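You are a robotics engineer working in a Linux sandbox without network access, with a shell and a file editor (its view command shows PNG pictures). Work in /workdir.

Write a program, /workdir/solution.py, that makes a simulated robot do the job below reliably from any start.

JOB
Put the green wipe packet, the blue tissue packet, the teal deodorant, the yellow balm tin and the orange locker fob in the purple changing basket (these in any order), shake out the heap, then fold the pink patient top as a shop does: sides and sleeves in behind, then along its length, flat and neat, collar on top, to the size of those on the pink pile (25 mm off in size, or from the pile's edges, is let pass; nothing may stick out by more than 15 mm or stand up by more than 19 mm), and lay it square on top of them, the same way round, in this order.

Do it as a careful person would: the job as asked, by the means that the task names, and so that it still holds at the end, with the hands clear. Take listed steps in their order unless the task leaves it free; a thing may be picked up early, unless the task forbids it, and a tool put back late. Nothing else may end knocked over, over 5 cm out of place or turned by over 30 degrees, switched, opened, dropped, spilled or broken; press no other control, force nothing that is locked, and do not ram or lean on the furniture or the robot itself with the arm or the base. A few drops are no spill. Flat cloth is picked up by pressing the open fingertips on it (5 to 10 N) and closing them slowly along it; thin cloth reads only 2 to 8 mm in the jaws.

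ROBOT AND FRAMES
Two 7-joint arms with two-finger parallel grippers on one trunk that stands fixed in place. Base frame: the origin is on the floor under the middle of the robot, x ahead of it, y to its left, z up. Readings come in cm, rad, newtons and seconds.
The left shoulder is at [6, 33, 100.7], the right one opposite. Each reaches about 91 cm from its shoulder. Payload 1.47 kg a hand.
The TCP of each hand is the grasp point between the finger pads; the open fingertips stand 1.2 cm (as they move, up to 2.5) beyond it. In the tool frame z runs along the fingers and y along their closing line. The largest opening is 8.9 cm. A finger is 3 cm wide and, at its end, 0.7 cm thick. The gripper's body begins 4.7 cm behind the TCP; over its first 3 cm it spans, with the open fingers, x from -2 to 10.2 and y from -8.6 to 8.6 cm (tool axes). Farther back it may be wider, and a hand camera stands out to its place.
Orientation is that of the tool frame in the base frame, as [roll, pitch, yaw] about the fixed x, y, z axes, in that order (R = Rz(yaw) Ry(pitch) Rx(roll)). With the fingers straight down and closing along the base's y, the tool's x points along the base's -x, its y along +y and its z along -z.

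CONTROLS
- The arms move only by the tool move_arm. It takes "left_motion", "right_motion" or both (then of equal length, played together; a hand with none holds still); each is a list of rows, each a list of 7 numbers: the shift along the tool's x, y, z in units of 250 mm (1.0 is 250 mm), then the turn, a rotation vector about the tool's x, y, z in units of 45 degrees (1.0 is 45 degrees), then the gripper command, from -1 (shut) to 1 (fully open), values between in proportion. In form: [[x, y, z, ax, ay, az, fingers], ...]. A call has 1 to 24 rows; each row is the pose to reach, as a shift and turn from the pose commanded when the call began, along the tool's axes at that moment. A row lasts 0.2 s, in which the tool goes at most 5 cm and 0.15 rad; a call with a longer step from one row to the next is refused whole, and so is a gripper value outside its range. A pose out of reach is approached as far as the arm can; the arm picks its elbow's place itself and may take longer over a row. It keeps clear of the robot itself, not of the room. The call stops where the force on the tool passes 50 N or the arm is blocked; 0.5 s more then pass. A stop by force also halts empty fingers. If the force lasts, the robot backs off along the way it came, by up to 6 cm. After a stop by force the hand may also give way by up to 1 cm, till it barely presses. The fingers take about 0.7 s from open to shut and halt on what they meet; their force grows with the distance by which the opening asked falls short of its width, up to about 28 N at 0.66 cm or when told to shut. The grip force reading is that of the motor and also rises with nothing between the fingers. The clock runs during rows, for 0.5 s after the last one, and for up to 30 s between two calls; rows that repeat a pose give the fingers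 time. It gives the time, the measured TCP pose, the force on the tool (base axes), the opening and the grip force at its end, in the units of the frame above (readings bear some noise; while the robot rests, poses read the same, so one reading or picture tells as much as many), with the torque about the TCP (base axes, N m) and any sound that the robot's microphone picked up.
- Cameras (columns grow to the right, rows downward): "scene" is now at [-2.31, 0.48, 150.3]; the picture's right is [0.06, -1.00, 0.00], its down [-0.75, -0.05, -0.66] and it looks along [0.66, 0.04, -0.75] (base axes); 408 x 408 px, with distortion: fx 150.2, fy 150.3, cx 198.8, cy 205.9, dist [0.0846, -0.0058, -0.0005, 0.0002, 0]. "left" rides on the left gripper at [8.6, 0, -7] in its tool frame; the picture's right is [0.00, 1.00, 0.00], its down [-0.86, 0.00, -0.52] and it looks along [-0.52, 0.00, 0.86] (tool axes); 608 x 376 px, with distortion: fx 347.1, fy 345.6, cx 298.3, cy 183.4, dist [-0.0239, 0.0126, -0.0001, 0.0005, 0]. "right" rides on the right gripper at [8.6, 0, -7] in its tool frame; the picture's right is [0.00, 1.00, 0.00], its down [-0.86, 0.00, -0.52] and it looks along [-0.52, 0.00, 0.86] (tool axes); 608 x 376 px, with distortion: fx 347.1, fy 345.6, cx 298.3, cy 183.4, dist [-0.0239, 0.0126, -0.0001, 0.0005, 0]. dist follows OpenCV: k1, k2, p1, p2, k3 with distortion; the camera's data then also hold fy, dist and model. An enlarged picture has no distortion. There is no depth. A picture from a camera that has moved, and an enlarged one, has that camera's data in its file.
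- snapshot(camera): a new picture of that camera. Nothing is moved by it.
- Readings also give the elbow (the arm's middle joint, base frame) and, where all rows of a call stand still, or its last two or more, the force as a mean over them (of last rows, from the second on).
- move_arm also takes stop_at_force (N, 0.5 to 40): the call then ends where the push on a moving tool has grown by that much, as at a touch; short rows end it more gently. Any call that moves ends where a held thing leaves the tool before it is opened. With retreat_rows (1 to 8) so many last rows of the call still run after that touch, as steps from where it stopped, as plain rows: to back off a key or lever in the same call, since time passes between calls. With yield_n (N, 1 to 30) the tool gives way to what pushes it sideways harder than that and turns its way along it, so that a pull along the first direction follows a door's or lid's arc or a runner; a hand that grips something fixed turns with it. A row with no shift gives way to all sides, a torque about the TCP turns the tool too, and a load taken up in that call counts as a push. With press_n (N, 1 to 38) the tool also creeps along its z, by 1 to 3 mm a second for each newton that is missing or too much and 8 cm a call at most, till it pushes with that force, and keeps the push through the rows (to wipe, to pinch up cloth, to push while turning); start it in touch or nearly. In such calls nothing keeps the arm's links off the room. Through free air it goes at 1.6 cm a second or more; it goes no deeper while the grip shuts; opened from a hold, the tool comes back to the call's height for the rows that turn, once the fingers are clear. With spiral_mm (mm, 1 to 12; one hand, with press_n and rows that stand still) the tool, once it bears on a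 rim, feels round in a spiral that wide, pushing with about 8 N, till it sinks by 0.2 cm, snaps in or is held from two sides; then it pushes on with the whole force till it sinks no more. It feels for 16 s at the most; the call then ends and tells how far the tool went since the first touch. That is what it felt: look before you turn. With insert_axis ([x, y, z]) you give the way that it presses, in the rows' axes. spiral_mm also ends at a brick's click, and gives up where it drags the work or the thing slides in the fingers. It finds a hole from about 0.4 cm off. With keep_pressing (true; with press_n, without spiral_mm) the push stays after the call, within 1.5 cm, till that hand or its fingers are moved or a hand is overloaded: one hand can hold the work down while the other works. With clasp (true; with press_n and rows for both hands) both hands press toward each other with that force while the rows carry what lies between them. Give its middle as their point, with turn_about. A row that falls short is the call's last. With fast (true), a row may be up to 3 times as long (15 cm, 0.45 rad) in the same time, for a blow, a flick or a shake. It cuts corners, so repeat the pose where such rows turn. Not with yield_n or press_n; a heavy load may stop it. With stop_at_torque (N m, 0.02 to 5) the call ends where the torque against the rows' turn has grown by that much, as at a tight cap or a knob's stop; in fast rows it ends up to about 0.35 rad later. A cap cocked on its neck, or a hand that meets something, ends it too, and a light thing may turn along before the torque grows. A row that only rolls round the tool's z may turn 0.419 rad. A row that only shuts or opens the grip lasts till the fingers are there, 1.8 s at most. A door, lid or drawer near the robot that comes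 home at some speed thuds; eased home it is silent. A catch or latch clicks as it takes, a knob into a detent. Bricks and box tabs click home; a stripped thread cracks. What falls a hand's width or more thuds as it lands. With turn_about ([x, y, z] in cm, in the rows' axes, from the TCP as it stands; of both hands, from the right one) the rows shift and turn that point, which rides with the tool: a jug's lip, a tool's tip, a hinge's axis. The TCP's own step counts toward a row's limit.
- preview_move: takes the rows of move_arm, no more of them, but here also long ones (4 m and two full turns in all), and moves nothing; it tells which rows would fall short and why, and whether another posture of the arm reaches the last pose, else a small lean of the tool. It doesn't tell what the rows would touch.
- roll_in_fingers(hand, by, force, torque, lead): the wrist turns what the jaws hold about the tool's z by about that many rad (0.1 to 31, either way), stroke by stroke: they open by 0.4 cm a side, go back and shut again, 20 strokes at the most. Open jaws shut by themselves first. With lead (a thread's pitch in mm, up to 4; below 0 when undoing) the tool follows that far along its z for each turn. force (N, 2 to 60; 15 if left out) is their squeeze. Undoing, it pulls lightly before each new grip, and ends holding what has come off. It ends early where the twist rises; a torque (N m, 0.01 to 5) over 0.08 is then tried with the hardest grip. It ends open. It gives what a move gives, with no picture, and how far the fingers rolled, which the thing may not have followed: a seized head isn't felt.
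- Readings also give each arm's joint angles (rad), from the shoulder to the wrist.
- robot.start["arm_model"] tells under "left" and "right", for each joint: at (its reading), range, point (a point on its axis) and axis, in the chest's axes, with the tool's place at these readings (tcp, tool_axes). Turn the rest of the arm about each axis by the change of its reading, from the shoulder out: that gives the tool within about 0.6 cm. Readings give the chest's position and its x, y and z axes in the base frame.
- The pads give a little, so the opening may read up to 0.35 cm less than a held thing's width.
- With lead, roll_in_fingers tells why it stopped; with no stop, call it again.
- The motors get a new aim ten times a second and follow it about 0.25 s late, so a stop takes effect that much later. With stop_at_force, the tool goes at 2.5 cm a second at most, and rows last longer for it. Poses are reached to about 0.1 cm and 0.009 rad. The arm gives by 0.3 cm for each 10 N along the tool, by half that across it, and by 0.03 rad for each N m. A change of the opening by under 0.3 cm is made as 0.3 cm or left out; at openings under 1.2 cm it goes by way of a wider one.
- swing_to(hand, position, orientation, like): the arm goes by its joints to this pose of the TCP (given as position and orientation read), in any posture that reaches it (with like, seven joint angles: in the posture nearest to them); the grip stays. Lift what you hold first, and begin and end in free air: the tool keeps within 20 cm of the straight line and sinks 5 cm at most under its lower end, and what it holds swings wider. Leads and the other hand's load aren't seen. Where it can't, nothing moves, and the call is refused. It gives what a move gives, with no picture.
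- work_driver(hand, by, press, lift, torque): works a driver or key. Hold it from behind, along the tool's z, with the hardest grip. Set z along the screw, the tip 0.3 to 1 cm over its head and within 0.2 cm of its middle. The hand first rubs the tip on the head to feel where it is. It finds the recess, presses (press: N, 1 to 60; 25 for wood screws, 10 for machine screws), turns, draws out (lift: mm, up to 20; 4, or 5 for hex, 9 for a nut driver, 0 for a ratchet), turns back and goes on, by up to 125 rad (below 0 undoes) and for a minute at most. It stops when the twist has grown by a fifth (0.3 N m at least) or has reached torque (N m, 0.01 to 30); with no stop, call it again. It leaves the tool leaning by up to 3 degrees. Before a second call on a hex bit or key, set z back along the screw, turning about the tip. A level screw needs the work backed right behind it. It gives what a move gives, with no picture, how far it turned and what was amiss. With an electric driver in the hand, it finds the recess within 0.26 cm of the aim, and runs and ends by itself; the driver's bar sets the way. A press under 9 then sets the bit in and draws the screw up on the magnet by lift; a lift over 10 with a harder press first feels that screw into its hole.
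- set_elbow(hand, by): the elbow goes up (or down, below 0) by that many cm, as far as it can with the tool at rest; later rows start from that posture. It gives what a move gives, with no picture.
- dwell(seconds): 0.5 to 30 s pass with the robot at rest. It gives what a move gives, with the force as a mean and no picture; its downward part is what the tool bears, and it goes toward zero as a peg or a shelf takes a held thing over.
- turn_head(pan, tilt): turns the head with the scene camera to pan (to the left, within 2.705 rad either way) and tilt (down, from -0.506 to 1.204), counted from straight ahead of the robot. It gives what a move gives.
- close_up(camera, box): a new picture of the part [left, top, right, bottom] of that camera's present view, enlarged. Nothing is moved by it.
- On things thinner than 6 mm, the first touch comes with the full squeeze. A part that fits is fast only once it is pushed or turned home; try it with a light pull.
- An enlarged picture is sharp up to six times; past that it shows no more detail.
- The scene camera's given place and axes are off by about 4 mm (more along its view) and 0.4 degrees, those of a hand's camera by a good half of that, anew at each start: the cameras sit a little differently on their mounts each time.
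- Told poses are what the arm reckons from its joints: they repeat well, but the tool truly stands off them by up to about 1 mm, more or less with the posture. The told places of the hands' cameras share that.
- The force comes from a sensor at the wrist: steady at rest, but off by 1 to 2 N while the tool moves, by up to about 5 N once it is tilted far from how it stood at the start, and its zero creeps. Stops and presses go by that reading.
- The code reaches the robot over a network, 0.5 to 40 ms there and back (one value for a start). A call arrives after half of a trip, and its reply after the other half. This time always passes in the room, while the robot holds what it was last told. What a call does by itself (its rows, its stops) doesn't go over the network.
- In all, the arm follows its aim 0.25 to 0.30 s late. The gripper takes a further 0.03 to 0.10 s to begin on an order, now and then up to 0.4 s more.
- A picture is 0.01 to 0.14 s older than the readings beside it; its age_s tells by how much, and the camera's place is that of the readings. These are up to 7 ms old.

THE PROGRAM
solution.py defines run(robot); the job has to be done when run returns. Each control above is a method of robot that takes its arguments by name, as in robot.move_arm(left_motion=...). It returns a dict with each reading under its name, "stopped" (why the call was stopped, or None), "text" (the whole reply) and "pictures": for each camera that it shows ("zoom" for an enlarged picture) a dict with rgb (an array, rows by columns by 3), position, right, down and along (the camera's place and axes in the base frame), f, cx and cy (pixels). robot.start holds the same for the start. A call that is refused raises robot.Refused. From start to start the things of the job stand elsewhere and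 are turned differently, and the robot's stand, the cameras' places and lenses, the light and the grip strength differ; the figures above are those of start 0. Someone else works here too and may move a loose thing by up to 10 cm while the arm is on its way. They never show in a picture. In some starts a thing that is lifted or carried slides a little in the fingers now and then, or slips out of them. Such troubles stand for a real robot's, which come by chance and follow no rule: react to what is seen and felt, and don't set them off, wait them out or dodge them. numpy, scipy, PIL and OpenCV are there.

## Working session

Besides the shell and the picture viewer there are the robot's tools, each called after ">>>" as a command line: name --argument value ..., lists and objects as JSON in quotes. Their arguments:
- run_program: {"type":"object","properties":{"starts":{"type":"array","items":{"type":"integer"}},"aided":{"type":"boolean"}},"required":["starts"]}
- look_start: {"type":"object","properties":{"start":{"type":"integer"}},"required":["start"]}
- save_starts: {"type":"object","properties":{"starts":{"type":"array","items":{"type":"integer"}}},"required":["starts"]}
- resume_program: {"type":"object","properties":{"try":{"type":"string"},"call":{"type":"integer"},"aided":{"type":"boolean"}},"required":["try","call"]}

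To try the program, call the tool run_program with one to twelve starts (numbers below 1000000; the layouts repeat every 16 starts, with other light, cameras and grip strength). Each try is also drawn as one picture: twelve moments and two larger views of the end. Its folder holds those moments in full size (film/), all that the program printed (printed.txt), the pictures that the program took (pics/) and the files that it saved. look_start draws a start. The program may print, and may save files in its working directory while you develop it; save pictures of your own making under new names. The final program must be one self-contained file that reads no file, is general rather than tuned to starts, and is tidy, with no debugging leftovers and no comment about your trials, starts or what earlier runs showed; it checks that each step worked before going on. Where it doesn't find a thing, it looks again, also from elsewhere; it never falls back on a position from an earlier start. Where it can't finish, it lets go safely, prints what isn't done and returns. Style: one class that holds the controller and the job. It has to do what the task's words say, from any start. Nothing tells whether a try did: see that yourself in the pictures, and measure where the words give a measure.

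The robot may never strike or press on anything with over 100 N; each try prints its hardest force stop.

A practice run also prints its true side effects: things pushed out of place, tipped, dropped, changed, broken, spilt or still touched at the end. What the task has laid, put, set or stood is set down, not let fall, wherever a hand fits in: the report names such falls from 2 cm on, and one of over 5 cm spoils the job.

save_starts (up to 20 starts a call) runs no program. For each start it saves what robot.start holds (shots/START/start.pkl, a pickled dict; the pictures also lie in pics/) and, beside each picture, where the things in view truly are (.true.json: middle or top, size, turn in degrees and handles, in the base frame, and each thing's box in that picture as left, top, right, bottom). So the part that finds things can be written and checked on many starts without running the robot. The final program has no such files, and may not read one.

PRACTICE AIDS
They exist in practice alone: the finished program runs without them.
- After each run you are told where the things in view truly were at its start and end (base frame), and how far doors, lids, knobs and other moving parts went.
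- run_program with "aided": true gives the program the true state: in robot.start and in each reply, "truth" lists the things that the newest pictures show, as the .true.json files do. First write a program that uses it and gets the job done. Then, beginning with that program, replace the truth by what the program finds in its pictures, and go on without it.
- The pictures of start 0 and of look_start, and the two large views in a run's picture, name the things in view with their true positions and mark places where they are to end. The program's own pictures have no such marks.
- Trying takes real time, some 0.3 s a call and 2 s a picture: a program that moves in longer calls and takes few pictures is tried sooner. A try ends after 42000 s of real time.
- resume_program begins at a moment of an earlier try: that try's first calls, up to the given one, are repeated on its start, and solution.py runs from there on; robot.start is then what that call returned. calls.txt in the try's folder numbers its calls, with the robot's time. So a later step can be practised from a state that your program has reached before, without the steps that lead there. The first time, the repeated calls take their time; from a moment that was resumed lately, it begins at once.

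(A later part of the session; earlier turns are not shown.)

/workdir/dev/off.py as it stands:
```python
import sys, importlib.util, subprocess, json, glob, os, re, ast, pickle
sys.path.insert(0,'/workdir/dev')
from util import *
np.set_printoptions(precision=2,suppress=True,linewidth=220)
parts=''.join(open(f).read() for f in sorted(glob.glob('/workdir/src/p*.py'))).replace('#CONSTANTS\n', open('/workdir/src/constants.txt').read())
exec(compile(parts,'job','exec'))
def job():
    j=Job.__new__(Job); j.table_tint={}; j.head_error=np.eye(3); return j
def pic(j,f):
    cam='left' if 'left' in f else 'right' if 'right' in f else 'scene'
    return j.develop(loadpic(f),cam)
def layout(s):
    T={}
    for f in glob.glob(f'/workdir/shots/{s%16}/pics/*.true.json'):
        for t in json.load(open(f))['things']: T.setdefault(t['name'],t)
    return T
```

```bash
cd /workdir; cat src/p2.py src/p5.py dev/dbg.py dev/x3.py dev/build.py
```

```text
    def look_down(self, hand, spot, height, jaws=WIDE):
        """A picture from the hand's camera, held nearly straight over the spot."""
        way = np.radians(self.bearing(hand, spot))
        self.go(self.at(hand, (spot[0] - 5 * np.cos(way), spot[1] - 5 * np.sin(way), height), jaws, least=27))
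        return self.snapshot(hand)

    def locate(self, hand, finder, guesses, height, misfit):
        """Looks down on one guess after another, and again on a poor match, until the finder is sure."""
        for guess in guesses:
            for _ in range(2):
                found = finder(self.look_down(hand, guess, height))
                print('locate', guess, found)  #D
                if found is None:
                    break
                if found[2] < misfit:
                    return found
                guess = found[0]
        return None

    def survey(self):
        """Finds the pile and the basket with the hands' cameras, and trues the head's camera up on them."""
        self.head_error = np.eye(3)
        seen = [self.find_pile(self.zoom(self.level_grid((46, 101), (-52, 4), TABLE, 9))),
                self.find_basket(self.zoom(self.level_grid((46, 86), (34, 80), TABLE, 13)))]
        self.pile = self.locate("right", self.find_pile, [(seen[0] or [(72, -25)])[0], (72, -15), (72, -35)], 120, 0.9)
        self.go(self.parked("right"))
        self.basket = self.locate("left", self.find_basket, [(seen[1] or [(64, 55)])[0], (64, 45), (64, 65)], 100, 0.6)
        if self.pile is None or self.basket is None:
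            raise LookupError("the pile or the basket is not to be seen")
        if all(seen):
            sights = [[np.append(found[0], TABLE + 3) - self.scene["position"] for found in pair]
                      for pair in ((self.pile, self.basket), seen)]
            error = Rotation.align_vectors(*sights)[0]
            print('head', seen, np.degrees(error.as_rotvec()).round(2).tolist())  #D
            if error.magnitude() < 0.03:
                self.head_error = error.as_matrix()

    # ---- The toiletries

    def in_basket(self, spot):
        return all(abs((spot - self.basket[0]) @ self.turned(self.basket[1])) < (7, 9.5))

    def pick(self, name, found):
        """Takes the item, looking again on the way down; gives its width and its height in the hand, or None."""
        for above in (11.5, 5.0):
            spot, angle, _, which = found
            length, width, _, _, height = ITEMS[name][1][which]
            turn = self.tool(np.degrees(angle) if length else 0, 8)
            self.go({"left": ((*spot, TRAY + height + above), turn, WIDE if above > 6 else width + 1.7)})
            again = self.find_item(self.snapshot("left"), name)
            print('pick', name, found, again)  #D
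            if again is None or np.linalg.norm(again[0] - spot) > (2.5 if above > 6 else 1.0):
                self.go(self.shifted((13 - above) * UP, "left"))
                return None
            if above > 6:
                found = again
        down = self.go({"left": ((*spot, TRAY + height), turn)}, stop_at_force=8)
        if down:
            self.grip(left=width - 0.45)
        if down and abs(self.opening("left") - width) < 0.41:
            return width, height
        self.grip(left=width + 1.7)
        self.go(self.shifted(12 * UP, "left"))
        return None

    def set_down(self, name, width, height):
        """Carries the held item over the basket and lowers it to the floor of its slot."""
        def over_slot(lift):
            slot = self.basket[0] + self.turned(self.basket[1]) @ ITEMS[name][0]
            return {"left": ((*slot, TRAY + height + lift), self.tool(np.degrees(self.basket[1]), 8))}

        if not self.go(self.shifted(8 * UP, "left"), over_slot(8)):
            return False
        return self.go(over_slot(1.5)) and self.lower(over_slot(-0.6), width)

    def lower(self, leg, width):
        self.go(leg, stop_at_force=3)
        held = self.opening("left") > width - 0.41
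        self.grip(left=width + 0.9)
        return held

    def stow(self, name):
        for _ in range(6):
            found = self.locate("left", lambda picture: self.find_item(picture, name),
                                [(65, 24), (58, 42), (58, 2), (74, 22), (70, 50)], 101, 0.7)
            if found is None:
                return False
            held = self.pick(name, found)
            if held is None:
                continue
            done = self.set_down(name, *held)
            self.go({"left": ((*self.place("left")[:2], 89), None)})
            if done:
                return True
        return False

    # ---- The job

    def work(self):
        self.get_ready()
        self.survey()
        for name in ITEMS:
            if not self.stow(name):
                print(f"Not done: the {name} is not in the basket.")
        self.go(self.parked("left"))
        for _ in range(3):
            try:
                return self.fold_top()
            except RuntimeError as trouble:
                print(f"Starting over: {trouble}.")


def run(robot):
    Job(robot).work()

import time
_log = open('log.txt', 'w')
def print(*a):
    _log.write(' '.join(map(str, a))+'\n'); _log.flush()
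np.set_printoptions(precision=1, suppress=True, linewidth=250)
class Spy:
    def __init__(s, robot):
        s._r = robot; s.start = robot.start; s.Refused = robot.Refused; s.n = 0; s.truth = {}; s.t0 = time.time(); s.t = 0
    def __getattr__(s, name):
        f = getattr(s._r, name)
        def call(**kw):
            r = f(**kw); s.n += 1; msg = ''
            for t in r.get('truth') or []:
                if t['name'] != 'folded pink top' or t['centre'][2] > 76.5: s.truth[t['name']] = t
                if t['name'] == 'pink patient top': msg += ' TRUTH '+str({k: v for k, v in t.items() if k in ('own_corners', 'neck', 'top_z', 'lies_open', 'corners')})
            if 'time' in r:
                rows = max(len(kw.get(h+'_motion', [])) for h in ('left', 'right'))
                msg += f" t {r['time']} late {r['time']-s.t-rows*0.2-0.5:.1f}"; s.t = r['time']
                for h in ('left', 'right'):
                    if h+'_motion' in kw or kw.get('hand') == h:
                        msg += f" | {h[0]} {np.array(r[h+'_position'])} F {np.array(r[h+'_contact_force'])} o {r[h+'_opening']} j {np.array(r[h+'_joint angles'])}"
                msg += ' '+' '.join(l for l in r['text'].split('\n') if not l.startswith(('time', 'left_', 'right_', 'chest', 'head', 'left joints', 'right joints')))[:260]
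            print(f'#{s.n} {time.time()-s.t0:.0f}s {name}{msg}')
            return r
        return call
class Late(Exception): pass
def run(robot):
    robot = Spy(robot); j = Job(robot); play = j.play
    def limited(paths, **kw):
        if robot.t > 520: raise Late()
        return play(paths, **kw)
    j.play = limited
    for name in ('hang', 'hand_over', 'hold_up', 'take_next_corner', 'lay_out', 'take_side', 'turn_side', 'turn_over', 'fold_sides', 'take_crease', 'lay_on_pile'):
        def wrap(f, name=name):
            def g(*a):
                print('==', name, 'after call', robot.n, 't', robot.t, 'STATE', repr(dict(pile=(j.pile[0].tolist(), float(j.pile[1])), basket=(j.basket[0].tolist(), float(j.basket[1])), jaws=j.jaws, fold={h: float(v) for h, v in j.fold.items()}, head=Rotation.from_matrix(j.head_error).as_rotvec().tolist())))
                return f(*a)
            return g
        setattr(j, name, wrap(getattr(j, name)))
    try: j.work()
    except Late: print('LATE')
#!/usr/bin/env python3
# usage: build.py [--final] [extra dev files...]   joins src/p*.py into solution.py
import sys, glob, re, py_compile
args = sys.argv[1:]; final = '--final' in args; args = [a for a in args if a != '--final']
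parts = [open(f).read() for f in sorted(glob.glob('/workdir/src/p*.py'))]
text = ''.join(parts).replace('#CONSTANTS\n', open('/workdir/src/constants.txt').read())
if final: text = ''.join(l for l in text.splitlines(True) if not l.rstrip().endswith('#D'))
for a in args: text += '\n' + open('/workdir/dev/' + a).read()
open('/workdir/solution.py', 'w').write(text); py_compile.compile('/workdir/solution.py', doraise=True); print(len(text.splitlines()), 'lines')
```

```bash
cd /workdir; cat src/p3.py
```

```text
    # ---- Handling cloth

    def tip(self, hand):
        point, turn = self.aim[hand]
        return point + FINGER * turn[:, 2]

    def span(self):
        return np.linalg.norm(self.tip("left") - self.tip("right"))

    def holds(self, hand):
        return self.jaws[hand] == 0 and self.opening(hand) > 0.08

    def check(self, *hands):
        if not all(map(self.holds, hands)):
            raise RuntimeError("the top is not in the fingers")

    def tray_edge(self, x):
        """How far to the left the pile's tray comes, that far ahead."""
        middle, angle = self.pile[:2]
        return middle[1] + 15.5 / np.cos(angle) + (x - middle[0]) * np.tan(angle)

    def pinch(self, hand, spot, turn, floor=TABLE, width=6.0):
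        """Presses the open fingertips on the cloth at the spot and closes them along it."""
        slope = turn[2, 0]
        point = np.append(spot[:2], floor + 0.9) - 2.3 * turn[:, 2] + 1.5 * np.clip(4 * slope, -1, 1) * turn[:, 0]
        if self.go({hand: (point + 9 * UP, turn, width)}, {hand: (point, turn)}):
            closing = [width] * 3 + list(np.arange(width - 0.75, 0, -0.75)) + [0.0] * 3
            self.play({hand: [(point, turn, jaws) for jaws in closing]}, press_n=7, insert_axis=(-turn[2]).tolist())
            self.go(self.shifted(1.5 * UP, hand))
        print('pinch', hand, spot, self.opening(hand))  #D
        return self.holds(hand)

    def let_go(self, *hands, jaws=3.5, back=7.0):
        self.grip(**{hand: jaws for hand in hands})
        self.go({hand: (self.place(hand) - back * self.aim[hand][1][:, 2] + 2 * UP, None) for hand in hands})

    def aside(self, hand):
        """A leg that takes an empty hand out of the head's view, ready to come back."""
        return self.at(hand, (50, 48 * SIDE[hand], 102), 6.0, least=10)

    def pinch_tip(self, hand, way, near, within):
        """Pinches the part of the cloth that sticks out farthest along the way, near where it is expected."""
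        grid = self.level_grid((max(near[0] - 24, 49), near[0] + 24), (near[1] - 28, near[1] + 28), TABLE + 0.5, 0.25)
        for depth in (4.0, 6.0, 8.0):
            spots = grid[self.cloth(self.zoom(grid[::19, ::19]), grid)][:, :2]
            reach = spots @ way - 3 * np.maximum(np.linalg.norm(spots - near, axis=1) - within, 0)
            end = spots[reach > reach.max() - 0.6].mean(0)
            spot = spots[np.linalg.norm(spots - end, axis=1) < depth].mean(0)
            print('tip', near, end, spot)  #D
            if self.pinch(hand, spot, self.outward(hand, (*spot, TABLE + 3), least=10, limit=61)):
                return
            self.let_go(hand)
            self.go(self.aside(hand))
        raise RuntimeError("the top could not be pinched")

    def shake(self, *hands, rest=7):
        lifts = [-7, 0] * 3 + [0] * rest
        self.play({hand: [(self.place(hand) + lift * UP, self.aim[hand][1], 0.0) for lift in lifts] for hand in hands}, fast=True)
        self.check(*hands)

    def hanging(self, *hands):
        """How far the cloth hangs below the fingertips, from right to left: (y, depth)."""
        tips = np.array([self.tip(hand) for hand in hands])
        x, _, z = tips.mean(0)
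        y, drop = np.meshgrid(np.arange(tips[:, 1].min() - 20, tips[:, 1].max() + 20, 0.5), np.arange(0, z - TABLE + 4, 0.5), indexing="ij")
        grid = np.dstack([np.full_like(y, x), y, z - drop])
        return y[:, 0], (self.cloth(self.zoom(grid[::10, ::10]), grid) * drop).max(1)

    def outline(self):
        """How far the cloth hangs at 21 even steps from the right hand to the left."""
        depths = np.interp(np.linspace(self.tip("right")[1], self.tip("left")[1], 21), *self.hanging(*SIDE))
        print('outline', round(self.span(), 1), depths.round().astype(int))  #D
        return depths

    def apart(self, span, x, y, z, least=30):
        """A leg that holds the hands side by side."""
        return {hand: self.at(hand, (x, y + side * span / 2, z), least=least)[hand] for hand, side in SIDE.items()}

    def stretch(self, most, step=1.2):
        """Parts the hands, which stand side by side, until the cloth between them is taut."""
        slack = self.force("right")[1] - self.force("left")[1]
        while self.span() < most:
            self.go({hand: (self.place(hand) + (0, step * side, 0), None) for hand, side in SIDE.items()})
            self.check(*SIDE)
            pull = (self.force("right")[1] - self.force("left")[1] - slack) / 2
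            print('stretch', round(self.span(), 1), round(pull, 1))  #D
            if pull > 1.1:
                back = min(pull - 0.8, 2.0) / 3
                self.go({hand: (self.place(hand) - (0, back * side, 0), None) for hand, side in SIDE.items()})
                return

    # ---- Shaking the heap out

    def hang(self, hand):
        """Lifts the top by one hand, the other letting go, shakes it and gives its length."""
        other, side = OTHER[hand], SIDE[hand]
        y = 12 if hand == "right" else self.tray_edge(70) + 15
        if self.holds(other):
            self.go({**self.at(hand, (70, y + 8 * side, 118), least=30), **self.at(other, (74, y - 22 * side, 108), least=30)})
            self.grip(**{other: WIDE})
        else:
            self.go(self.at(hand, (70, y, 110), least=30))
        self.go({**self.at(hand, (63, y, 149)), **self.parked(other)})
        self.shake(hand)
        length = self.hanging(hand)[1].max()
        print('length', hand, length)  #D
        return length

    def hand_over(self, hand, length):
        """Trails the lowest tip on the table and pinches it with the other hand."""
        way = self.way(37 if hand == "left" else -45)
        start = np.array([66.5, self.place(hand)[1], min(TABLE + length + 2, 149)])
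        self.go(self.at(hand, start, limit=63), self.at(hand, start + 21 * way - 17 * UP, limit=63), step=3.5)
        self.check(hand)
        self.pinch_tip(OTHER[hand], -way[:2], (start + 3 * way)[:2], 14)

    def take_diagonal(self):
        """Passes the top from hand to hand by its lowest tip until they hold two far ends; gives their distance."""
        hand = next((hand for hand in SIDE if self.holds(hand)), None)
        if hand is None:
            hand = "left"
            self.go({**self.parked("left"), **self.parked("right")})
            self.pinch_tip(hand, np.array([-0.8, 0.6]), np.array([76.0, 12.0]), 18)
        for passes in range(6):
            length = self.hang(hand)
            self.hand_over(hand, length)
            hand = OTHER[hand]
            if passes and length > 58:
                return length
        raise RuntimeError("the top does not hang out to its length")

    def hold_up(self, span):
        """Holds the top up taut between the hands, shakes it and gives its outline."""
        y = self.tray_edge(60) + 27
        self.go(self.apart(min(span, 36), 72, y, 112), self.apart(span, 62, y, 142))
        self.stretch(82)
        self.shake(*SIDE)
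        return self.outline()

    @staticmethod
    def hem_hand(span, depths):
        """The hand that has a corner of the hem, told by the outline of what hangs between the hands."""
        if span < 57:  # held by one side, the other sleeve hangs lowest
            return "left" if depths.argmax() < 10 else "right"
        left, right = (np.max(part[:-1] - part[1:]) - part[-2:].mean() for part in (depths[11:20], depths[9:0:-1]))
        return "left" if left > right else "right"

    def take_next_corner(self, depths):
        """Keeps the hem's corner, and moves the other hand to the tip that hangs lowest on that corner's side."""
        span = self.span()
        keeper = self.hem_hand(span, depths)
        mover, side = OTHER[keeper], SIDE[keeper]
        inward = np.linspace(0, span, 21)[::-side]
        best = np.argmax(depths - 0.8 * inward)
        target = np.array([70, self.tray_edge(70) + 13 if keeper == "right" else max(self.tray_edge(70) + 9, 6)])
        y, z = target[1] + side * inward[best], TABLE + depths[best] + 3
        print('next corner', keeper, inward[best], depths[best], target)  #D
        stations = [((64, y, z), (74, y - side * (span - 1.5), z + 2)),
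                    ((82, y, max(z - 17, 89)), (86, y - side * (span - 3), max(z - 14, 92))),
                    ((84, target[1] + 24 * side, 90), (87, y - side * (span - 18), 86))]
        self.go(*[{**self.at(keeper, kept, least=30), **self.at(mover, moved, least=30)} for kept, moved in stations], step=3.5)
        self.let_go(mover)
        self.go(self.aside(mover))
        self.check(keeper)
        self.pinch_tip(mover, self.way(180 - 40 * side)[:2], target, 13)

    def take_hem(self):
        """Gets the top to hang open by the two corners of its hem."""
        span = min(self.take_diagonal() - 8, 58)
        for _ in range(4):
            depths = self.hold_up(span)
            if self.span() < 50 and depths[4:17].min() > 47:
                return
            if self.span() < 57 and depths[4:17].min() < 32:
                break
            self.take_next_corner(depths)
            span = 36
        raise RuntimeError("the hem's corners were not found")

    def lay_out(self):
        """Throws the top out flat on the table, neck ahead, and draws its hem to the near edge."""
        span = self.place("left")[1] - self.place("right")[1] - 0.5
        grid = self.level_grid((54, 128), (self.tray_edge(60) - 14, self.tray_edge(60) + 60), TABLE + 0.5, 0.4)
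        for _ in range(3):
            legs = [self.apart(span, x, self.tray_edge(60) + 25, z, least=np.interp(z, (88, 120), (40, 70))) for x, z in FLING]
            self.go(legs[0], rest=3)
            self.play({hand: [(*leg[hand], 0.0) for leg in legs[1:]] for hand in SIDE}, fast=True)
            self.go(self.apart(span, 52, self.tray_edge(56) + 6.5 + WIDTH / 2, 82, least=20), step=3)
            self.check(*SIDE)
            spots = grid[self.cloth(self.zoom(grid[::20, ::20]), grid)]
            neck = np.percentile(spots[abs(spots[:, 1] - np.median(spots[:, 1])) < 12, 0], 99.5)
            print('laid out', neck, len(spots) * 0.16)  #D
            if neck > 102:
                return
        raise RuntimeError("the top does not lie flat")
```

```bash
cd /workdir; cat src/p4.py
```

```text
    # ---- Folding

    def look_at_cloth(self, hand, spot, height=102):
        """A picture from above the spot, a grid on the table round it, and the grid's points that the top covers."""
        picture = self.look_down(hand, spot, height)
        grid = self.level_grid((spot[0] - 22, spot[0] + 22), (spot[1] - 30, spot[1] + 30), TABLE + 0.5, 0.2)
        return picture, grid, grid[self.cloth(picture, grid)][:, :2]

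    @staticmethod
    def edge(spots, origin, way):
        """Where a line from the origin along the way leaves the cloth."""
        offset = spots - origin
        reach = (offset @ way)[abs(offset @ [-way[1], way[0]]) < 1.0]
        if len(reach) < 50:
            raise RuntimeError("the top's edge is not where it should be")
        return origin + way * np.percentile(reach, 99.5)

    def pinch_line(self, hand, spot, heading, lean, inward, floor=TABLE):
        """Pinches up a ridge along the heading, trying again a little farther in."""
        for attempt in range(3):
            if self.pinch(hand, spot + attempt * inward, self.tool(heading, lean), floor):
                return
            self.let_go(hand)
        raise RuntimeError("the top could not be pinched")

    def line(self, x, y, z, heading, least=0.0):
        """A leg that brings the middle of the fold between the fingertips there, the fold along the heading."""
        leg = {}
        for hand, along in self.fold.items():
            point = np.array([x, y, z]) + along * self.way(heading)
            turn = self.outward(hand, point + 2 * UP, least, 63, ridge=heading)
            leg[hand] = point - FINGER * turn[:, 2], turn
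        return leg

    def note_fold(self, front):
        self.fold = {front: self.span() / 2, OTHER[front]: -self.span() / 2}

    def take_side(self):
        """Takes the fold of the right side at the hem and the shoulder; tells if the top lies face up."""
        y = (self.tip("left")[1] + self.tip("right")[1] - WIDTH) / 2
        self.let_go("right")
        self.go(self.shifted((0, -4, -2), "left"))
        spots = self.look_at_cloth("right", (58, y + 3), 96)[2]
        hem = self.edge(spots, np.array([60, y]), -AHEAD)
        self.pinch_line("right", np.array([max(hem[0] + 3, 51), y]), 0, 0, 1.5 * AHEAD)
        shift = np.array([28 - self.place("right")[0], 8, 0])
        self.go(self.shifted(4 * UP, "right"),
                {"right": (self.place("right") + shift + 6 * UP, None), "left": (self.place("left") + shift, self.tool(20, -25))}, step=3)
        self.check("right")
        self.let_go("left")
        self.go(self.at("left", (42, 40, 102), least=5))
        y = self.tip("right")[1] + WIDTH / 2
        picture, grid, spots = self.look_at_cloth("left", (78, y - 2))
        collar, heading, score = self.find_collar(picture, grid)
        face_up = score > 0.6
        middle = spots[abs(spots[:, 1] - y + 2) < 14]
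        y = collar[1] + 4 * np.sin(np.radians(heading)) if face_up else middle[middle[:, 0] > middle[:, 0].max() - 2.5, 1].mean()
        shoulder = self.edge(spots, np.array([70, y - WIDTH / 2]), AHEAD)
        print('collar', collar, heading, score, y, shoulder)  #D
        self.pinch_line("left", shoulder - 2.2 * AHEAD, 0, max(self.lean("left", (*shoulder, 77), 15, 61), 15) + 3, -1.5 * AHEAD)
        return face_up

    def turn_side(self, y):
        """Lifts the top by the fold of its side and turns that to lie from right to left, the shoulder left."""
        self.note_fold("left")
        start = (self.tip("left") + self.tip("right")) / 2
        legs = []
        for heading, z in ((0, 90), (15, 106), (35, 118), (60, 123), (90, 124)):
            part = heading / 90
            legs.append(self.line(start[0] + (72 - start[0]) * part ** 2, start[1] + (y - start[1]) * part, z, heading, 30 * part))
        self.go(*legs)
        self.hang_side()

    def hang_side(self):
        self.check(*SIDE)
        self.stretch(60, 0.7)
        self.note_fold("left")
        self.shake(*SIDE)
        self.outline()

    def turn_over(self):
        """Lays the top down toward the robot, which turns it face up, and takes the fold of its other side."""
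        y = self.tray_edge(70) - 9 + self.fold["left"]
        self.go(self.line(84, y, 122, 90), self.line(85, y, 112, 90), self.line(43, y, 80, 90), step=3.5)
        self.check(*SIDE)
        near = {hand: self.tip(hand)[:2] for hand in SIDE}
        self.let_go("left")
        spots = self.look_at_cloth("left", near["left"] + (24, -6))[2]
        shoulder = self.edge(spots, near["left"] + (WIDTH - 2.5, -10), LEFT) - 2.5 * LEFT
        print('turn over', near, shoulder)  #D
        self.pinch_line("left", shoulder, 90, 0, -1.5 * LEFT)
        self.let_go("right")
        self.go(self.shifted(8 * UP, "right"))
        self.pinch_line("right", shoulder + near["right"] - near["left"], 90, 0, 1.5 * LEFT, PILE_TOP)
        self.note_fold("left")
        self.go(self.line(70, y + 2, 92, 90), self.line(72, y + 4, 124, 90))
        self.hang_side()

    def fold_sides(self):
        """Lays the hanging top down so that both sides and sleeves end under it; gives where its length is to be folded."""
        crease = max(self.tray_edge(56), self.tray_edge(76)) + 4.5
        y = crease + LENGTH - 5 - self.fold["left"]
        low = TABLE + 23
        self.go(self.line(76, y, 124, 90), self.line(74, y, low + 21, 90), self.line(46, y, low, 90, 10),
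                self.line(57, y, low + 0.5, 90, 10), self.line(62, y, low + 1, 90, 10), step=3.5)
        self.zoom([(44, y - 34, TABLE), (84, y + 34, low)])  #D
        ends = self.line(79, y, TABLE + 1.7, 90, 10)
        ends["right"] = ends["right"][0] + (PILE_TOP - TABLE) * UP, ends["right"][1]
        self.go(ends, step=3)
        self.check(*SIDE)
        self.zoom([(44, y - 34, TABLE), (90, y + 34, TABLE)])  #D
        self.let_go(*SIDE, jaws=3.0, back=9)
        return crease

    def take_crease(self, crease):
        """Pinches both edges of the strip where it is to be folded, and lifts it there."""
        self.go(self.aside("right"))
        picture, grid, spots = self.look_at_cloth("left", (68, crease + 18), 108)
        self.zoom([(44, crease - 30, TABLE), (90, crease + 42, TABLE)])  #D
        end = np.percentile(spots[:, 1], 99.8)
        edges = [[self.edge(spots, np.array([68, y]), way)[0] for way in (-AHEAD, AHEAD)] for y in np.arange(end - 30, end - 8, 5)]
        near, far = np.median(edges, 0)
        print('strip', end, np.array(edges).T, self.find_collar(picture, grid, 90))  #D
        crease = end - LENGTH - 0.3
        self.go(self.at("left", (46, 25, 100), least=10))
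        self.pinch_line("right", np.array([far - 3.0, crease]), 0, 25, -1.0 * AHEAD)
        self.pinch_line("left", np.array([near + 2.0, crease]), 0, 25, 1.0 * AHEAD)
        self.note_fold("right")
        x = (self.tip("left")[0] + self.tip("right")[0]) / 2
        self.go(self.shifted(10 * UP, *SIDE), self.line(x - 2, crease, 99, -20, 30), self.line(x - 5, crease - 2, 114, -55, 35))
        self.check(*SIDE)

    def over_pile(self, ahead, height):
        """A leg that holds the crease square to the pile, that far past its near edge and that high over it."""
        middle, angle = self.pile[:2]
        return self.line(*middle + self.turned(angle) @ (ahead - LENGTH / 2, 0), PILE_TOP + height, np.degrees(angle) - 90, 35)

    def lay_on_pile(self):
        self.go(self.over_pile(*SWING[0]), rest=6)
        self.outline()  #D
        legs = [self.over_pile(*row) for row in SWING[1:]]
        self.play({hand: [(*leg[hand], 0.0) for leg in legs] for hand in SIDE}, fast=True)
        self.zoom([(*self.pile[0] - 26, TABLE), (*self.pile[0] + 26, TABLE)])  #D
        self.go(self.over_pile(2.5, 1.8), step=2.5)
        self.check(*SIDE)
        self.zoom([(*self.pile[0] - 26, TABLE), (*self.pile[0] + 26, TABLE)])  #D
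        self.let_go(*SIDE, jaws=2.5)
        self.go(self.shifted(12 * UP, *SIDE), {hand: self.parked(hand)[hand] for hand in SIDE})
        self.zoom([(*self.pile[0] - 26, TABLE), (*self.pile[0] + 26, TABLE)])  #D
        self.look_down("right", self.pile[0], 116)
        self.go(self.parked("right"))

    def fold_top(self):
        self.take_hem()
        self.lay_out()
        self.fold_laid()

    def fold_laid(self):
        face_up = self.take_side()
        self.turn_side(self.tray_edge(70) + 14)
        if not face_up:
            self.turn_over()
        self.take_crease(self.fold_sides())
        self.lay_on_pile()
```

```bash
cd /workdir; python3 dev/build.py dbg.py x3.py; cd dev; python3 fake.py 2>&1 | tail -8
```

```text
853 lines
(72, -30, -3) False
time 231.69999999999985
(74, -18, 9) True
time 201.1999999999999
(74, -29, -10) True
time 200.59999999999997
(75, -23, 12) False
time 230.6999999999999
```

>>> run_program --starts '[200,201,202,203,204,205,206,207,208,209,210,211]' --aided true

```text
start 200: the program ran to its end; ended at 114 s after 94 calls; force stops 0; side effects: none; picture: runs/016_start200/film.png
truly, at the start (base frame, cm): green wipe packet middle [57.2, 31.8, 75.4], turned -2.0 degrees; cubicle basket top [59.0, 48.3, 74.4], turned -91.0 degrees; blue tissue packet middle [56.9, 24.3, 75.5], turned -2.0 degrees; teal deodorant middle [56.6, 17.3, 77.5], turned -92.0 degrees; yellow balm tin middle [56.3, 10.9, 75.5], turned -92.0 degrees; orange locker fob middle [56.1, 4.5, 75.2], turned -92.0 degrees; pink patient top middle [80.2, 14.3, 78.4], its own corners (two of the hem, then the upper outer ends) [[70.8, 13.4, 74.4], [81.2, 16.1, 74.2], [72.1, 1.7, 75.2], [73.3, 20.2, 74.1]], the middle of its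 top edge [91.1, 11.1, 74.5], 12% lying open; toiletries tray middle [56.7, 18.3, 74.4], turned -92.0 degrees
truly, at the end (base frame, cm): green wipe packet middle [62.1, 44.0, 75.4], turned 0.0 degrees; cubicle basket top [59.0, 48.3, 74.4], turned -91.0 degrees; blue tissue packet middle [62.0, 52.7, 75.5], turned 0.0 degrees; teal deodorant middle [54.7, 54.1, 77.5], turned -93.0 degrees; yellow balm tin middle [55.1, 43.0, 75.5], turned -98.0 degrees; orange locker fob middle [55.1, 48.2, 75.2], turned -90.0 degrees; pink patient top middle [80.2, 14.3, 78.4], its own corners (two of the hem, then the upper outer ends) [[70.8, 13.4, 74.4], [81.2, 16.1, 74.2], [72.1, 1.7, 75.2], [73.3, 20.2, 74.1]], the middle of its top edge [91.1, 11.1, 74.5], 12% lying open; purple changing basket middle [59.0, 48.3, 76.5], turned -91.0 degrees

start 201: the program ran to its end; ended at 407 s after 205 calls; force stops 0; side effects: patient top is still touched; picture: runs/016_start201/film.png
truly, at the start (base frame, cm): green wipe packet middle [56.3, 33.7, 75.4], turned -4.0 degrees; cubicle basket top [64.9, 53.2, 74.4], turned -61.0 degrees; blue tissue packet middle [55.9, 26.2, 75.5], turned -4.0 degrees; teal deodorant middle [55.4, 19.2, 77.5], turned -94.0 degrees; yellow balm tin middle [55.0, 12.8, 75.5], turned -94.0 degrees; orange locker fob middle [54.6, 6.4, 75.2], turned -94.0 degrees; pink patient top middle [80.2, 14.3, 78.4], its own corners (two of the hem, then the upper outer ends) [[70.8, 13.4, 74.4], [81.2, 16.1, 74.2], [72.1, 1.7, 75.2], [73.3, 20.2, 74.1]], the middle of its top edge [91.1, 11.1, 74.5], 12% lying open; toiletries tray middle [55.5, 20.2, 74.4], turned -94.0 degrees
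truly, at the end (base frame, cm): green wipe packet middle [69.6, 50.9, 75.4], turned 30.0 degrees; cubicle basket top [64.9, 53.2, 74.4], turned -61.0 degrees; blue tissue packet middle [65.2, 58.3, 75.5], turned 30.0 degrees; teal deodorant middle [58.4, 56.1, 77.5], turned -64.0 degrees; orange locker fob middle [61.6, 51.0, 75.2], turned -60.0 degrees; pink patient top middle [64.9, 35.2, 96.0], its own corners (two of the hem, then the upper outer ends) [[60.3, 37.3, 134.0], [66.5, 24.7, 96.9], [61.9, 26.5, 74.1], [63.7, 32.2, 86.5]], the middle of its top edge [72.1, 40.1, 74.5], 8% lying open

start 202: the program crashed; ended at 442 s after 213 calls; force stops 0; side effects: patient top is still touched; picture: runs/016_start202/film.png
truly, at the start (base frame, cm): green wipe packet middle [58.5, 44.1, 75.4], turned 0.0 degrees; cubicle basket top [68.2, 61.7, 74.4], turned -99.0 degrees; blue tissue packet middle [58.5, 36.6, 75.5], turned 0.0 degrees; teal deodorant middle [58.5, 29.6, 77.5], turned -90.0 degrees; yellow balm tin middle [58.5, 23.2, 75.5], turned -90.0 degrees; orange locker fob middle [58.5, 16.8, 75.2], turned -90.0 degrees; pink patient top middle [80.2, 24.3, 78.4], its own corners (two of the hem, then the upper outer ends) [[70.8, 23.4, 74.4], [81.2, 26.1, 74.2], [72.1, 11.7, 75.2], [73.3, 30.2, 74.1]], the middle of its top edge [91.1, 21.1, 74.5], 12% lying open; toiletries tray middle [58.5, 30.6, 74.4], turned -90.0 degrees; purple changing basket middle [68.2, 61.7, 76.5], turned -99.0 degrees
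truly, at the end (base frame, cm): green wipe packet middle [70.4, 56.8, 75.4], turned -10.0 degrees; blue tissue packet middle [71.8, 65.5, 75.5], turned -10.0 degrees; teal deodorant middle [65.0, 68.1, 77.5], turned -101.0 degrees; yellow balm tin middle [63.3, 56.9, 75.5], turned -99.0 degrees; orange locker fob middle [64.3, 62.0, 75.2], turned -100.0 degrees; pink patient top middle [65.5, 21.8, 123.6], its own corners (two of the hem, then the upper outer ends) [[64.2, 5.3, 83.6], [69.3, 30.2, 97.0], [64.7, 35.0, 138.6], [56.1, -0.1, 132.7]], the middle of its top edge [65.2, 33.3, 142.4], 9% lying open
truly, parts that move: disinfectant spray trigger turns from 0 (shut) to 22 (open) degrees: -0 at the start, -0 to -0 on the way, -0 at the end
Traceback (most recent call last):
  File "solution.py", line 852, in run
    try: j.work()
         ~~~~~~^^
  File "solution.py", line 803, in work
    return self.fold_top()
           ~~~~~~~~~~~~~^^
  File "solution.py", line 781, in fold_top
    self.lay_out()
    ~~~~~~~~~~~~^^
  File "solution.py", line 849, in g
    return f(*a)
  File "solution.py", line 617, in lay_out
    self.play({hand: [(*leg[hand], 0.0) for leg in legs[1:]] for hand in SIDE}, fast=True)
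    ~~~~~~~~~^^^^^^^^^^^^^^^^^^^^^^^^^^^^^^^^^^^^^^^^^^^^^^^^^^^^^^^^^^^^^^^^^^^^^^^^^^^^^
  File "solution.py", line 843, in limited
    return play(paths, **kw)
  File "solution.py", line 120, in play
    self.reply = self.robot.move_arm(**motions, **options)
                 ~~~~~~~~~~~~~~~~~~~^^^^^^^^^^^^^^^^^^^^^^
  File "solution.py", line 823, in call
    r = f(**kw); s.n += 1; msg = ''
Refused: row 8 steps farther than a row can; nothing moved

start 203: the program ran to its end; ended at 524 s after 255 calls; force stops 0; side effects: patient top is still touched; picture: runs/016_start203/film.png
truly, at the start (base frame, cm): green wipe packet middle [54.7, 37.1, 75.4], turned 0.0 degrees; cubicle basket top [60.2, 58.8, 74.4], turned -96.0 degrees; blue tissue packet middle [54.7, 29.6, 75.5], turned 0.0 degrees; teal deodorant middle [54.8, 22.6, 77.5], turned -90.0 degrees; yellow balm tin middle [54.8, 16.2, 75.5], turned -90.0 degrees; orange locker fob middle [54.8, 9.8, 75.2], turned -90.0 degrees; pink patient top middle [80.2, 19.3, 78.4], its own corners (two of the hem, then the upper outer ends) [[70.8, 18.4, 74.4], [81.2, 21.1, 74.2], [72.1, 6.7, 75.2], [73.3, 25.2, 74.1]], the middle of its top edge [91.1, 16.1, 74.5], 12% lying open; toiletries tray middle [54.8, 23.6, 74.4], turned -90.0 degrees; folded pink top middle [74.9, -23.5, 77.3], turned -78.0 degrees; purple changing basket middle [60.2, 58.8, 76.5], turned -96.0 degrees; folded pink top middle [75.6, -23.9, 75.4], turned -81.0 degrees; linen tray middle [75.8, -23.8, 74.4], turned -79.0 degrees
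truly, at the end (base frame, cm): green wipe packet middle [62.8, 54.1, 75.4], turned -5.0 degrees; cubicle basket top [60.2, 58.8, 74.4], turned -96.0 degrees; blue tissue packet middle [63.7, 62.9, 75.5], turned -5.0 degrees; teal deodorant middle [56.2, 65.0, 77.5], turned -90.0 degrees; yellow balm tin middle [55.9, 53.7, 75.5], turned -94.0 degrees; orange locker fob middle [56.3, 58.9, 75.2], turned -95.0 degrees; pink patient top middle [66.4, 4.8, 105.1], its own corners (two of the hem, then the upper outer ends) [[63.4, -5.0, 109.3], [64.6, 4.0, 146.0], [61.6, 11.5, 94.6], [73.7, -0.4, 75.9]], the middle of its top edge [64.9, 1.3, 80.7], 9% lying open

start 204: the program ran to its end; ended at 520 s after 260 calls; force stops 0; side effects: patient top is still touched; picture: runs/016_start204/film.png
truly, at the start (base frame, cm): green wipe packet middle [57.3, 32.1, 75.4], turned 0.0 degrees; cubicle basket top [65.9, 52.0, 74.4], turned -114.0 degrees; blue tissue packet middle [57.3, 24.6, 75.5], turned 0.0 degrees; teal deodorant middle [57.2, 17.6, 77.5], turned -90.0 degrees; yellow balm tin middle [57.2, 11.2, 75.5], turned -90.0 degrees; orange locker fob middle [57.2, 4.8, 75.2], turned -90.0 degrees; pink patient top middle [80.2, 14.3, 78.4], its own corners (two of the hem, then the upper outer ends) [[70.8, 13.4, 74.4], [81.2, 16.1, 74.2], [72.1, 1.7, 75.2], [73.3, 20.2, 74.1]], the middle of its top edge [91.1, 11.1, 74.5], 12% lying open; toiletries tray middle [57.2, 18.6, 74.4], turned -90.0 degrees
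truly, at the end (base frame, cm): green wipe packet middle [66.9, 47.3, 75.4], turned -24.0 degrees; cubicle basket top [65.9, 52.0, 74.4], turned -114.0 degrees; blue tissue packet middle [70.6, 55.3, 75.5], turned -24.0 degrees; yellow balm tin middle [60.1, 49.1, 75.5], turned -116.0 degrees; orange locker fob middle [62.3, 53.9, 75.2], turned -114.0 degrees; pink patient top middle [85.0, 2.4, 77.4], its own corners (two of the hem, then the upper outer ends) [[87.6, -29.4, 78.9], [93.6, -30.1, 78.8], [72.3, 4.6, 74.1], [67.6, 15.2, 75.5]], the middle of its top edge [86.5, 30.0, 86.7], 33% lying open; toiletries tray middle [57.2, 18.6, 74.4], turned -90.0 degrees; purple changing basket middle [65.9, 52.0, 76.5], turned -114.0 degrees

start 205: the program ran to its end; ended at 314 s after 185 calls; force stops 0; side effects: patient top is still touched; picture: runs/016_start205/film.png
truly, at the start (base frame, cm): green wipe packet middle [58.2, 31.4, 75.4], turned -6.0 degrees; cubicle basket top [62.3, 52.8, 74.4], turned -101.0 degrees; blue tissue packet middle [57.4, 24.0, 75.5], turned -6.0 degrees; teal deodorant middle [56.6, 17.0, 77.5], turned -96.0 degrees; yellow balm tin middle [55.9, 10.6, 75.5], turned -96.0 degrees; orange locker fob middle [55.3, 4.3, 75.2], turned -96.0 degrees; pink patient top middle [80.2, 14.3, 78.4], its own corners (two of the hem, then the upper outer ends) [[70.8, 13.4, 74.4], [81.2, 16.1, 74.2], [72.1, 1.7, 75.2], [73.3, 20.2, 74.1]], the middle of its top edge [91.1, 11.1, 74.5], 12% lying open; toiletries tray middle [56.7, 18.0, 74.4], turned -96.0 degrees; purple changing basket middle [62.3, 52.8, 76.5], turned -101.0 degrees
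truly, at the end (base frame, cm): orange locker fob middle [58.3, 53.4, 75.2], turned -100.0 degrees; pink patient top middle [83.9, -1.5, 94.4], its own corners (two of the hem, then the upper outer ends) [[87.2, 1.4, 91.7], [82.2, -2.0, 126.7], [81.2, 2.1, 82.7], [85.5, 11.4, 74.7]], the middle of its top edge [77.4, 2.6, 75.0], 11% lying open; purple changing basket middle [62.3, 52.8, 76.5], turned -101.0 degrees; toiletries tray middle [56.7, 18.0, 74.4], turned -96.0 degrees

start 206: the program crashed; ended at 327 s after 168 calls; force stops 0; side effects: patient top is still touched; picture: runs/016_start206/film.png
truly, at the start (base frame, cm): green wipe packet middle [57.9, 41.5, 75.4], turned -3.0 degrees; cubicle basket top [63.6, 62.0, 74.4], turned -95.0 degrees; blue tissue packet middle [57.5, 34.1, 75.5], turned -3.0 degrees; teal deodorant middle [57.1, 27.1, 77.5], turned -93.0 degrees; yellow balm tin middle [56.8, 20.7, 75.5], turned -93.0 degrees; orange locker fob middle [56.4, 14.3, 75.2], turned -93.0 degrees; pink patient top middle [81.8, 19.8, 78.4], its own corners (two of the hem, then the upper outer ends) [[91.2, 20.6, 74.4], [80.8, 17.9, 74.2], [89.9, 32.3, 75.2], [88.7, 13.8, 74.1]], the middle of its top edge [70.9, 22.9, 74.5], 12% lying open; toiletries tray middle [57.2, 28.1, 74.4], turned -93.0 degrees; folded pink top middle [74.4, -18.3, 77.3], turned -81.0 degrees; folded pink top middle [75.1, -18.7, 75.4], turned -83.0 degrees; linen tray middle [75.3, -18.6, 74.4], turned -82.0 degrees
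truly, at the end (base frame, cm): green wipe packet middle [66.3, 57.1, 75.4], turned -5.0 degrees; cubicle basket top [63.6, 62.0, 74.4], turned -95.0 degrees; blue tissue packet middle [67.0, 65.8, 75.5], turned -5.0 degrees; teal deodorant middle [59.7, 68.0, 77.5], turned -99.0 degrees; yellow balm tin middle [59.3, 56.6, 75.5], turned -96.0 degrees; orange locker fob middle [59.7, 61.8, 75.2], turned -95.0 degrees; pink patient top middle [66.4, 25.3, 110.1], its own corners (two of the hem, then the upper outer ends) [[60.7, 37.0, 137.1], [62.6, 3.6, 138.4], [69.9, 4.4, 90.1], [67.0, 44.2, 90.3]], the middle of its top edge [64.9, 25.5, 79.6], 10% lying open
Traceback (most recent call last):
  File "solution.py", line 852, in run
    try: j.work()
         ~~~~~~^^
  File "solution.py", line 803, in work
    return self.fold_top()
           ~~~~~~~~~~~~~^^
  File "solution.py", line 781, in fold_top
    self.lay_out()
    ~~~~~~~~~~~~^^
  File "solution.py", line 849, in g
    return f(*a)
  File "solution.py", line 617, in lay_out
    self.play({hand: [(*leg[hand], 0.0) for leg in legs[1:]] for hand in SIDE}, fast=True)
    ~~~~~~~~~^^^^^^^^^^^^^^^^^^^^^^^^^^^^^^^^^^^^^^^^^^^^^^^^^^^^^^^^^^^^^^^^^^^^^^^^^^^^^
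  File "solution.py", line 843, in limited
    return play(paths, **kw)
  File "solution.py", line 120, in play
    self.reply = self.robot.move_arm(**motions, **options)
                 ~~~~~~~~~~~~~~~~~~~^^^^^^^^^^^^^^^^^^^^^^
  File "solution.py", line 823, in call
    r = f(**kw); s.n += 1; msg = ''
Refused: row 8 steps farther than a row can; nothing moved

start 207: the program ran to its end; ended at 343 s after 173 calls; force stops 0; side effects: patient top is still touched; picture: runs/016_start207/film.png
truly, at the start (base frame, cm): green wipe packet middle [56.2, 37.9, 75.4], turned -1.0 degrees; cubicle basket top [64.9, 58.5, 74.4], turned -81.0 degrees; blue tissue packet middle [56.1, 30.4, 75.5], turned -1.0 degrees; teal deodorant middle [56.0, 23.4, 77.5], turned -91.0 degrees; yellow balm tin middle [55.9, 17.0, 75.5], turned -91.0 degrees; orange locker fob middle [55.8, 10.6, 75.2], turned -91.0 degrees; pink patient top middle [81.8, 14.8, 78.4], its own corners (two of the hem, then the upper outer ends) [[91.2, 15.6, 74.4], [80.8, 12.9, 74.2], [89.9, 27.3, 75.2], [88.7, 8.8, 74.1]], the middle of its top edge [70.9, 17.9, 74.5], 12% lying open; toiletries tray middle [56.0, 24.4, 74.4], turned -91.0 degrees
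truly, at the end (base frame, cm): green wipe packet middle [68.5, 54.8, 75.4], turned 10.0 degrees; cubicle basket top [64.9, 58.5, 74.4], turned -81.0 degrees; blue tissue packet middle [67.2, 63.4, 75.5], turned 10.0 degrees; teal deodorant middle [59.5, 63.5, 77.5], turned -80.0 degrees; yellow balm tin middle [61.9, 52.5, 75.5], turned -81.0 degrees; orange locker fob middle [61.1, 57.7, 75.2], turned -80.0 degrees; pink patient top middle [65.6, 18.0, 128.7], its own corners (two of the hem, then the upper outer ends) [[69.0, 34.8, 101.2], [66.0, 50.6, 132.4], [61.7, 20.7, 114.6], [72.7, -6.0, 118.0]], the middle of its top edge [64.2, -7.7, 137.2], 14% lying open

start 208: the program ran to its end; ended at 521 s after 261 calls; force stops 1, the hardest at 61 N; side effects: patient top is still touched; picture: runs/016_start208/film.png
truly, at the start (base frame, cm): green wipe packet middle [56.7, 31.9, 75.4], turned -4.0 degrees; cubicle basket top [66.6, 53.0, 74.4], turned -111.0 degrees; blue tissue packet middle [56.2, 24.5, 75.5], turned -4.0 degrees; teal deodorant middle [55.7, 17.5, 77.5], turned -94.0 degrees; yellow balm tin middle [55.3, 11.1, 75.5], turned -94.0 degrees; orange locker fob middle [54.8, 4.7, 75.2], turned -94.0 degrees; pink patient top middle [80.2, 14.3, 78.4], its own corners (two of the hem, then the upper outer ends) [[70.8, 13.4, 74.4], [81.2, 16.1, 74.2], [72.1, 1.7, 75.2], [73.3, 20.2, 74.1]], the middle of its top edge [91.1, 11.1, 74.5], 12% lying open; toiletries tray middle [55.8, 18.5, 74.4], turned -94.0 degrees
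truly, at the end (base frame, cm): orange locker fob middle [62.6, 54.5, 75.2], turned -110.0 degrees; pink patient top middle [66.5, -2.6, 113.4], its own corners (two of the hem, then the upper outer ends) [[66.8, -3.6, 78.9], [68.5, -2.1, 102.4], [65.3, -3.1, 147.5], [69.9, 1.0, 84.3]], the middle of its top edge [59.9, -1.1, 114.6], 7% lying open
truly, parts that move: disinfectant spray trigger turns from 0 (shut) to 22 (open) degrees: -0 at the start, -0 to -0 on the way, -0 at the end

start 209: the program ran to its end; ended at 442 s after 214 calls; force stops 0; side effects: patient top is still touched; picture: runs/016_start209/film.png
truly, at the start (base frame, cm): green wipe packet middle [55.1, 42.6, 75.4], turned 0.0 degrees; cubicle basket top [64.2, 63.2, 74.4], turned -84.0 degrees; blue tissue packet middle [55.1, 35.1, 75.5], turned 0.0 degrees; teal deodorant middle [55.0, 28.1, 77.5], turned -90.0 degrees; yellow balm tin middle [55.0, 21.7, 75.5], turned -90.0 degrees; orange locker fob middle [54.9, 15.3, 75.2], turned -90.0 degrees; pink patient top middle [81.8, 19.8, 78.4], its own corners (two of the hem, then the upper outer ends) [[91.2, 20.6, 74.4], [80.8, 17.9, 74.2], [89.9, 32.3, 75.2], [88.7, 13.8, 74.1]], the middle of its top edge [70.9, 22.9, 74.5], 12% lying open; toiletries tray middle [55.0, 29.1, 74.4], turned -90.0 degrees; folded pink top middle [72.1, -18.6, 77.3], turned -81.0 degrees; folded pink top middle [72.8, -19.0, 75.4], turned -84.0 degrees; linen tray middle [73.0, -18.9, 74.4], turned -82.0 degrees
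truly, at the end (base frame, cm): green wipe packet middle [67.6, 59.0, 75.4], turned 6.0 degrees; cubicle basket top [64.2, 63.2, 74.4], turned -84.0 degrees; blue tissue packet middle [66.8, 67.8, 75.5], turned 5.0 degrees; teal deodorant middle [59.5, 68.6, 77.5], turned -84.0 degrees; yellow balm tin middle [60.8, 57.3, 75.5], turned -83.0 degrees; orange locker fob middle [60.4, 62.5, 75.2], turned -84.0 degrees; pink patient top middle [65.9, 22.2, 111.2], its own corners (two of the hem, then the upper outer ends) [[61.3, 3.6, 138.3], [62.2, 39.8, 137.7], [70.1, 24.0, 97.9], [65.2, 5.4, 83.5]], the middle of its top edge [66.9, 28.2, 81.7], 9% lying open
truly, parts that move: disinfectant spray trigger turns from 0 (shut) to 22 (open) degrees: -0 at the start, -0 to -0 on the way, -0 at the end

start 210: the program ran to its end; ended at 462 s after 229 calls; force stops 0; side effects: patient top is still touched; picture: runs/016_start210/film.png
truly, at the start (base frame, cm): green wipe packet middle [55.7, 38.7, 75.4], turned 2.0 degrees; cubicle basket top [62.0, 57.6, 74.4], turned -96.0 degrees; blue tissue packet middle [56.0, 31.2, 75.5], turned 2.0 degrees; teal deodorant middle [56.3, 24.2, 77.5], turned -88.0 degrees; yellow balm tin middle [56.6, 17.8, 75.5], turned -88.0 degrees; orange locker fob middle [56.8, 11.4, 75.2], turned -88.0 degrees; pink patient top middle [80.2, 19.3, 78.4], its own corners (two of the hem, then the upper outer ends) [[70.8, 18.4, 74.4], [81.2, 21.1, 74.2], [72.1, 6.7, 75.2], [73.3, 25.2, 74.1]], the middle of its top edge [91.1, 16.1, 74.5], 12% lying open; toiletries tray middle [56.3, 25.2, 74.4], turned -88.0 degrees; purple changing basket middle [62.0, 57.6, 76.5], turned -96.0 degrees; folded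 pink top middle [70.3, -24.7, 77.3], turned -88.0 degrees; folded pink top middle [70.9, -25.2, 75.4], turned -90.0 degrees; linen tray middle [71.1, -25.1, 74.4], turned -89.0 degrees
truly, at the end (base frame, cm): green wipe packet middle [64.5, 53.1, 75.4], turned -6.0 degrees; cubicle basket top [62.0, 57.6, 74.4], turned -96.0 degrees; blue tissue packet middle [65.5, 61.8, 75.5], turned -7.0 degrees; teal deodorant middle [58.0, 64.1, 77.5], turned -94.0 degrees; yellow balm tin middle [57.3, 52.7, 75.5], turned -91.0 degrees; orange locker fob middle [58.1, 57.8, 75.2], turned -96.0 degrees; pink patient top middle [66.1, 20.8, 118.3], its own corners (two of the hem, then the upper outer ends) [[70.0, 2.4, 113.0], [62.8, -4.1, 137.9], [62.4, 38.5, 139.0], [68.0, 20.1, 79.3]], the middle of its top edge [66.2, 45.3, 106.0], 10% lying open

start 211: the program ran to its end; ended at 511 s after 264 calls; force stops 0; side effects: patient top is still touched; picture: runs/016_start211/film.png
truly, at the start (base frame, cm): green wipe packet middle [56.9, 38.1, 75.4], turned 1.0 degrees; cubicle basket top [57.5, 54.8, 74.4], turned -90.0 degrees; blue tissue packet middle [57.0, 30.6, 75.5], turned 1.0 degrees; teal deodorant middle [57.1, 23.6, 77.5], turned -89.0 degrees; yellow balm tin middle [57.3, 17.2, 75.5], turned -89.0 degrees; orange locker fob middle [57.4, 10.8, 75.2], turned -89.0 degrees; pink patient top middle [80.2, 19.3, 78.4], its own corners (two of the hem, then the upper outer ends) [[70.8, 18.4, 74.4], [81.2, 21.1, 74.2], [72.1, 6.7, 75.2], [73.3, 25.2, 74.1]], the middle of its top edge [91.1, 16.1, 74.5], 12% lying open; purple changing basket middle [57.5, 54.8, 76.5], turned -90.0 degrees; toiletries tray middle [57.1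, 24.6, 74.4], turned -89.0 degrees
truly, at the end (base frame, cm): green wipe packet middle [60.6, 50.5, 75.4], turned 0.0 degrees; cubicle basket top [57.5, 54.8, 74.4], turned -90.0 degrees; blue tissue packet middle [60.7, 59.3, 75.5], turned 0.0 degrees; teal deodorant middle [53.0, 60.6, 77.5], turned -89.0 degrees; yellow balm tin middle [53.7, 49.4, 75.5], turned -89.0 degrees; orange locker fob middle [53.6, 54.7, 75.2], turned -90.0 degrees; pink patient top middle [64.9, 26.5, 124.3], its own corners (two of the hem, then the upper outer ends) [[64.9, 5.1, 137.9], [59.0, 11.5, 130.5], [59.4, 36.2, 108.2], [70.8, 24.9, 108.1]], the middle of its top edge [63.2, 35.7, 112.8], 19% lying open
```

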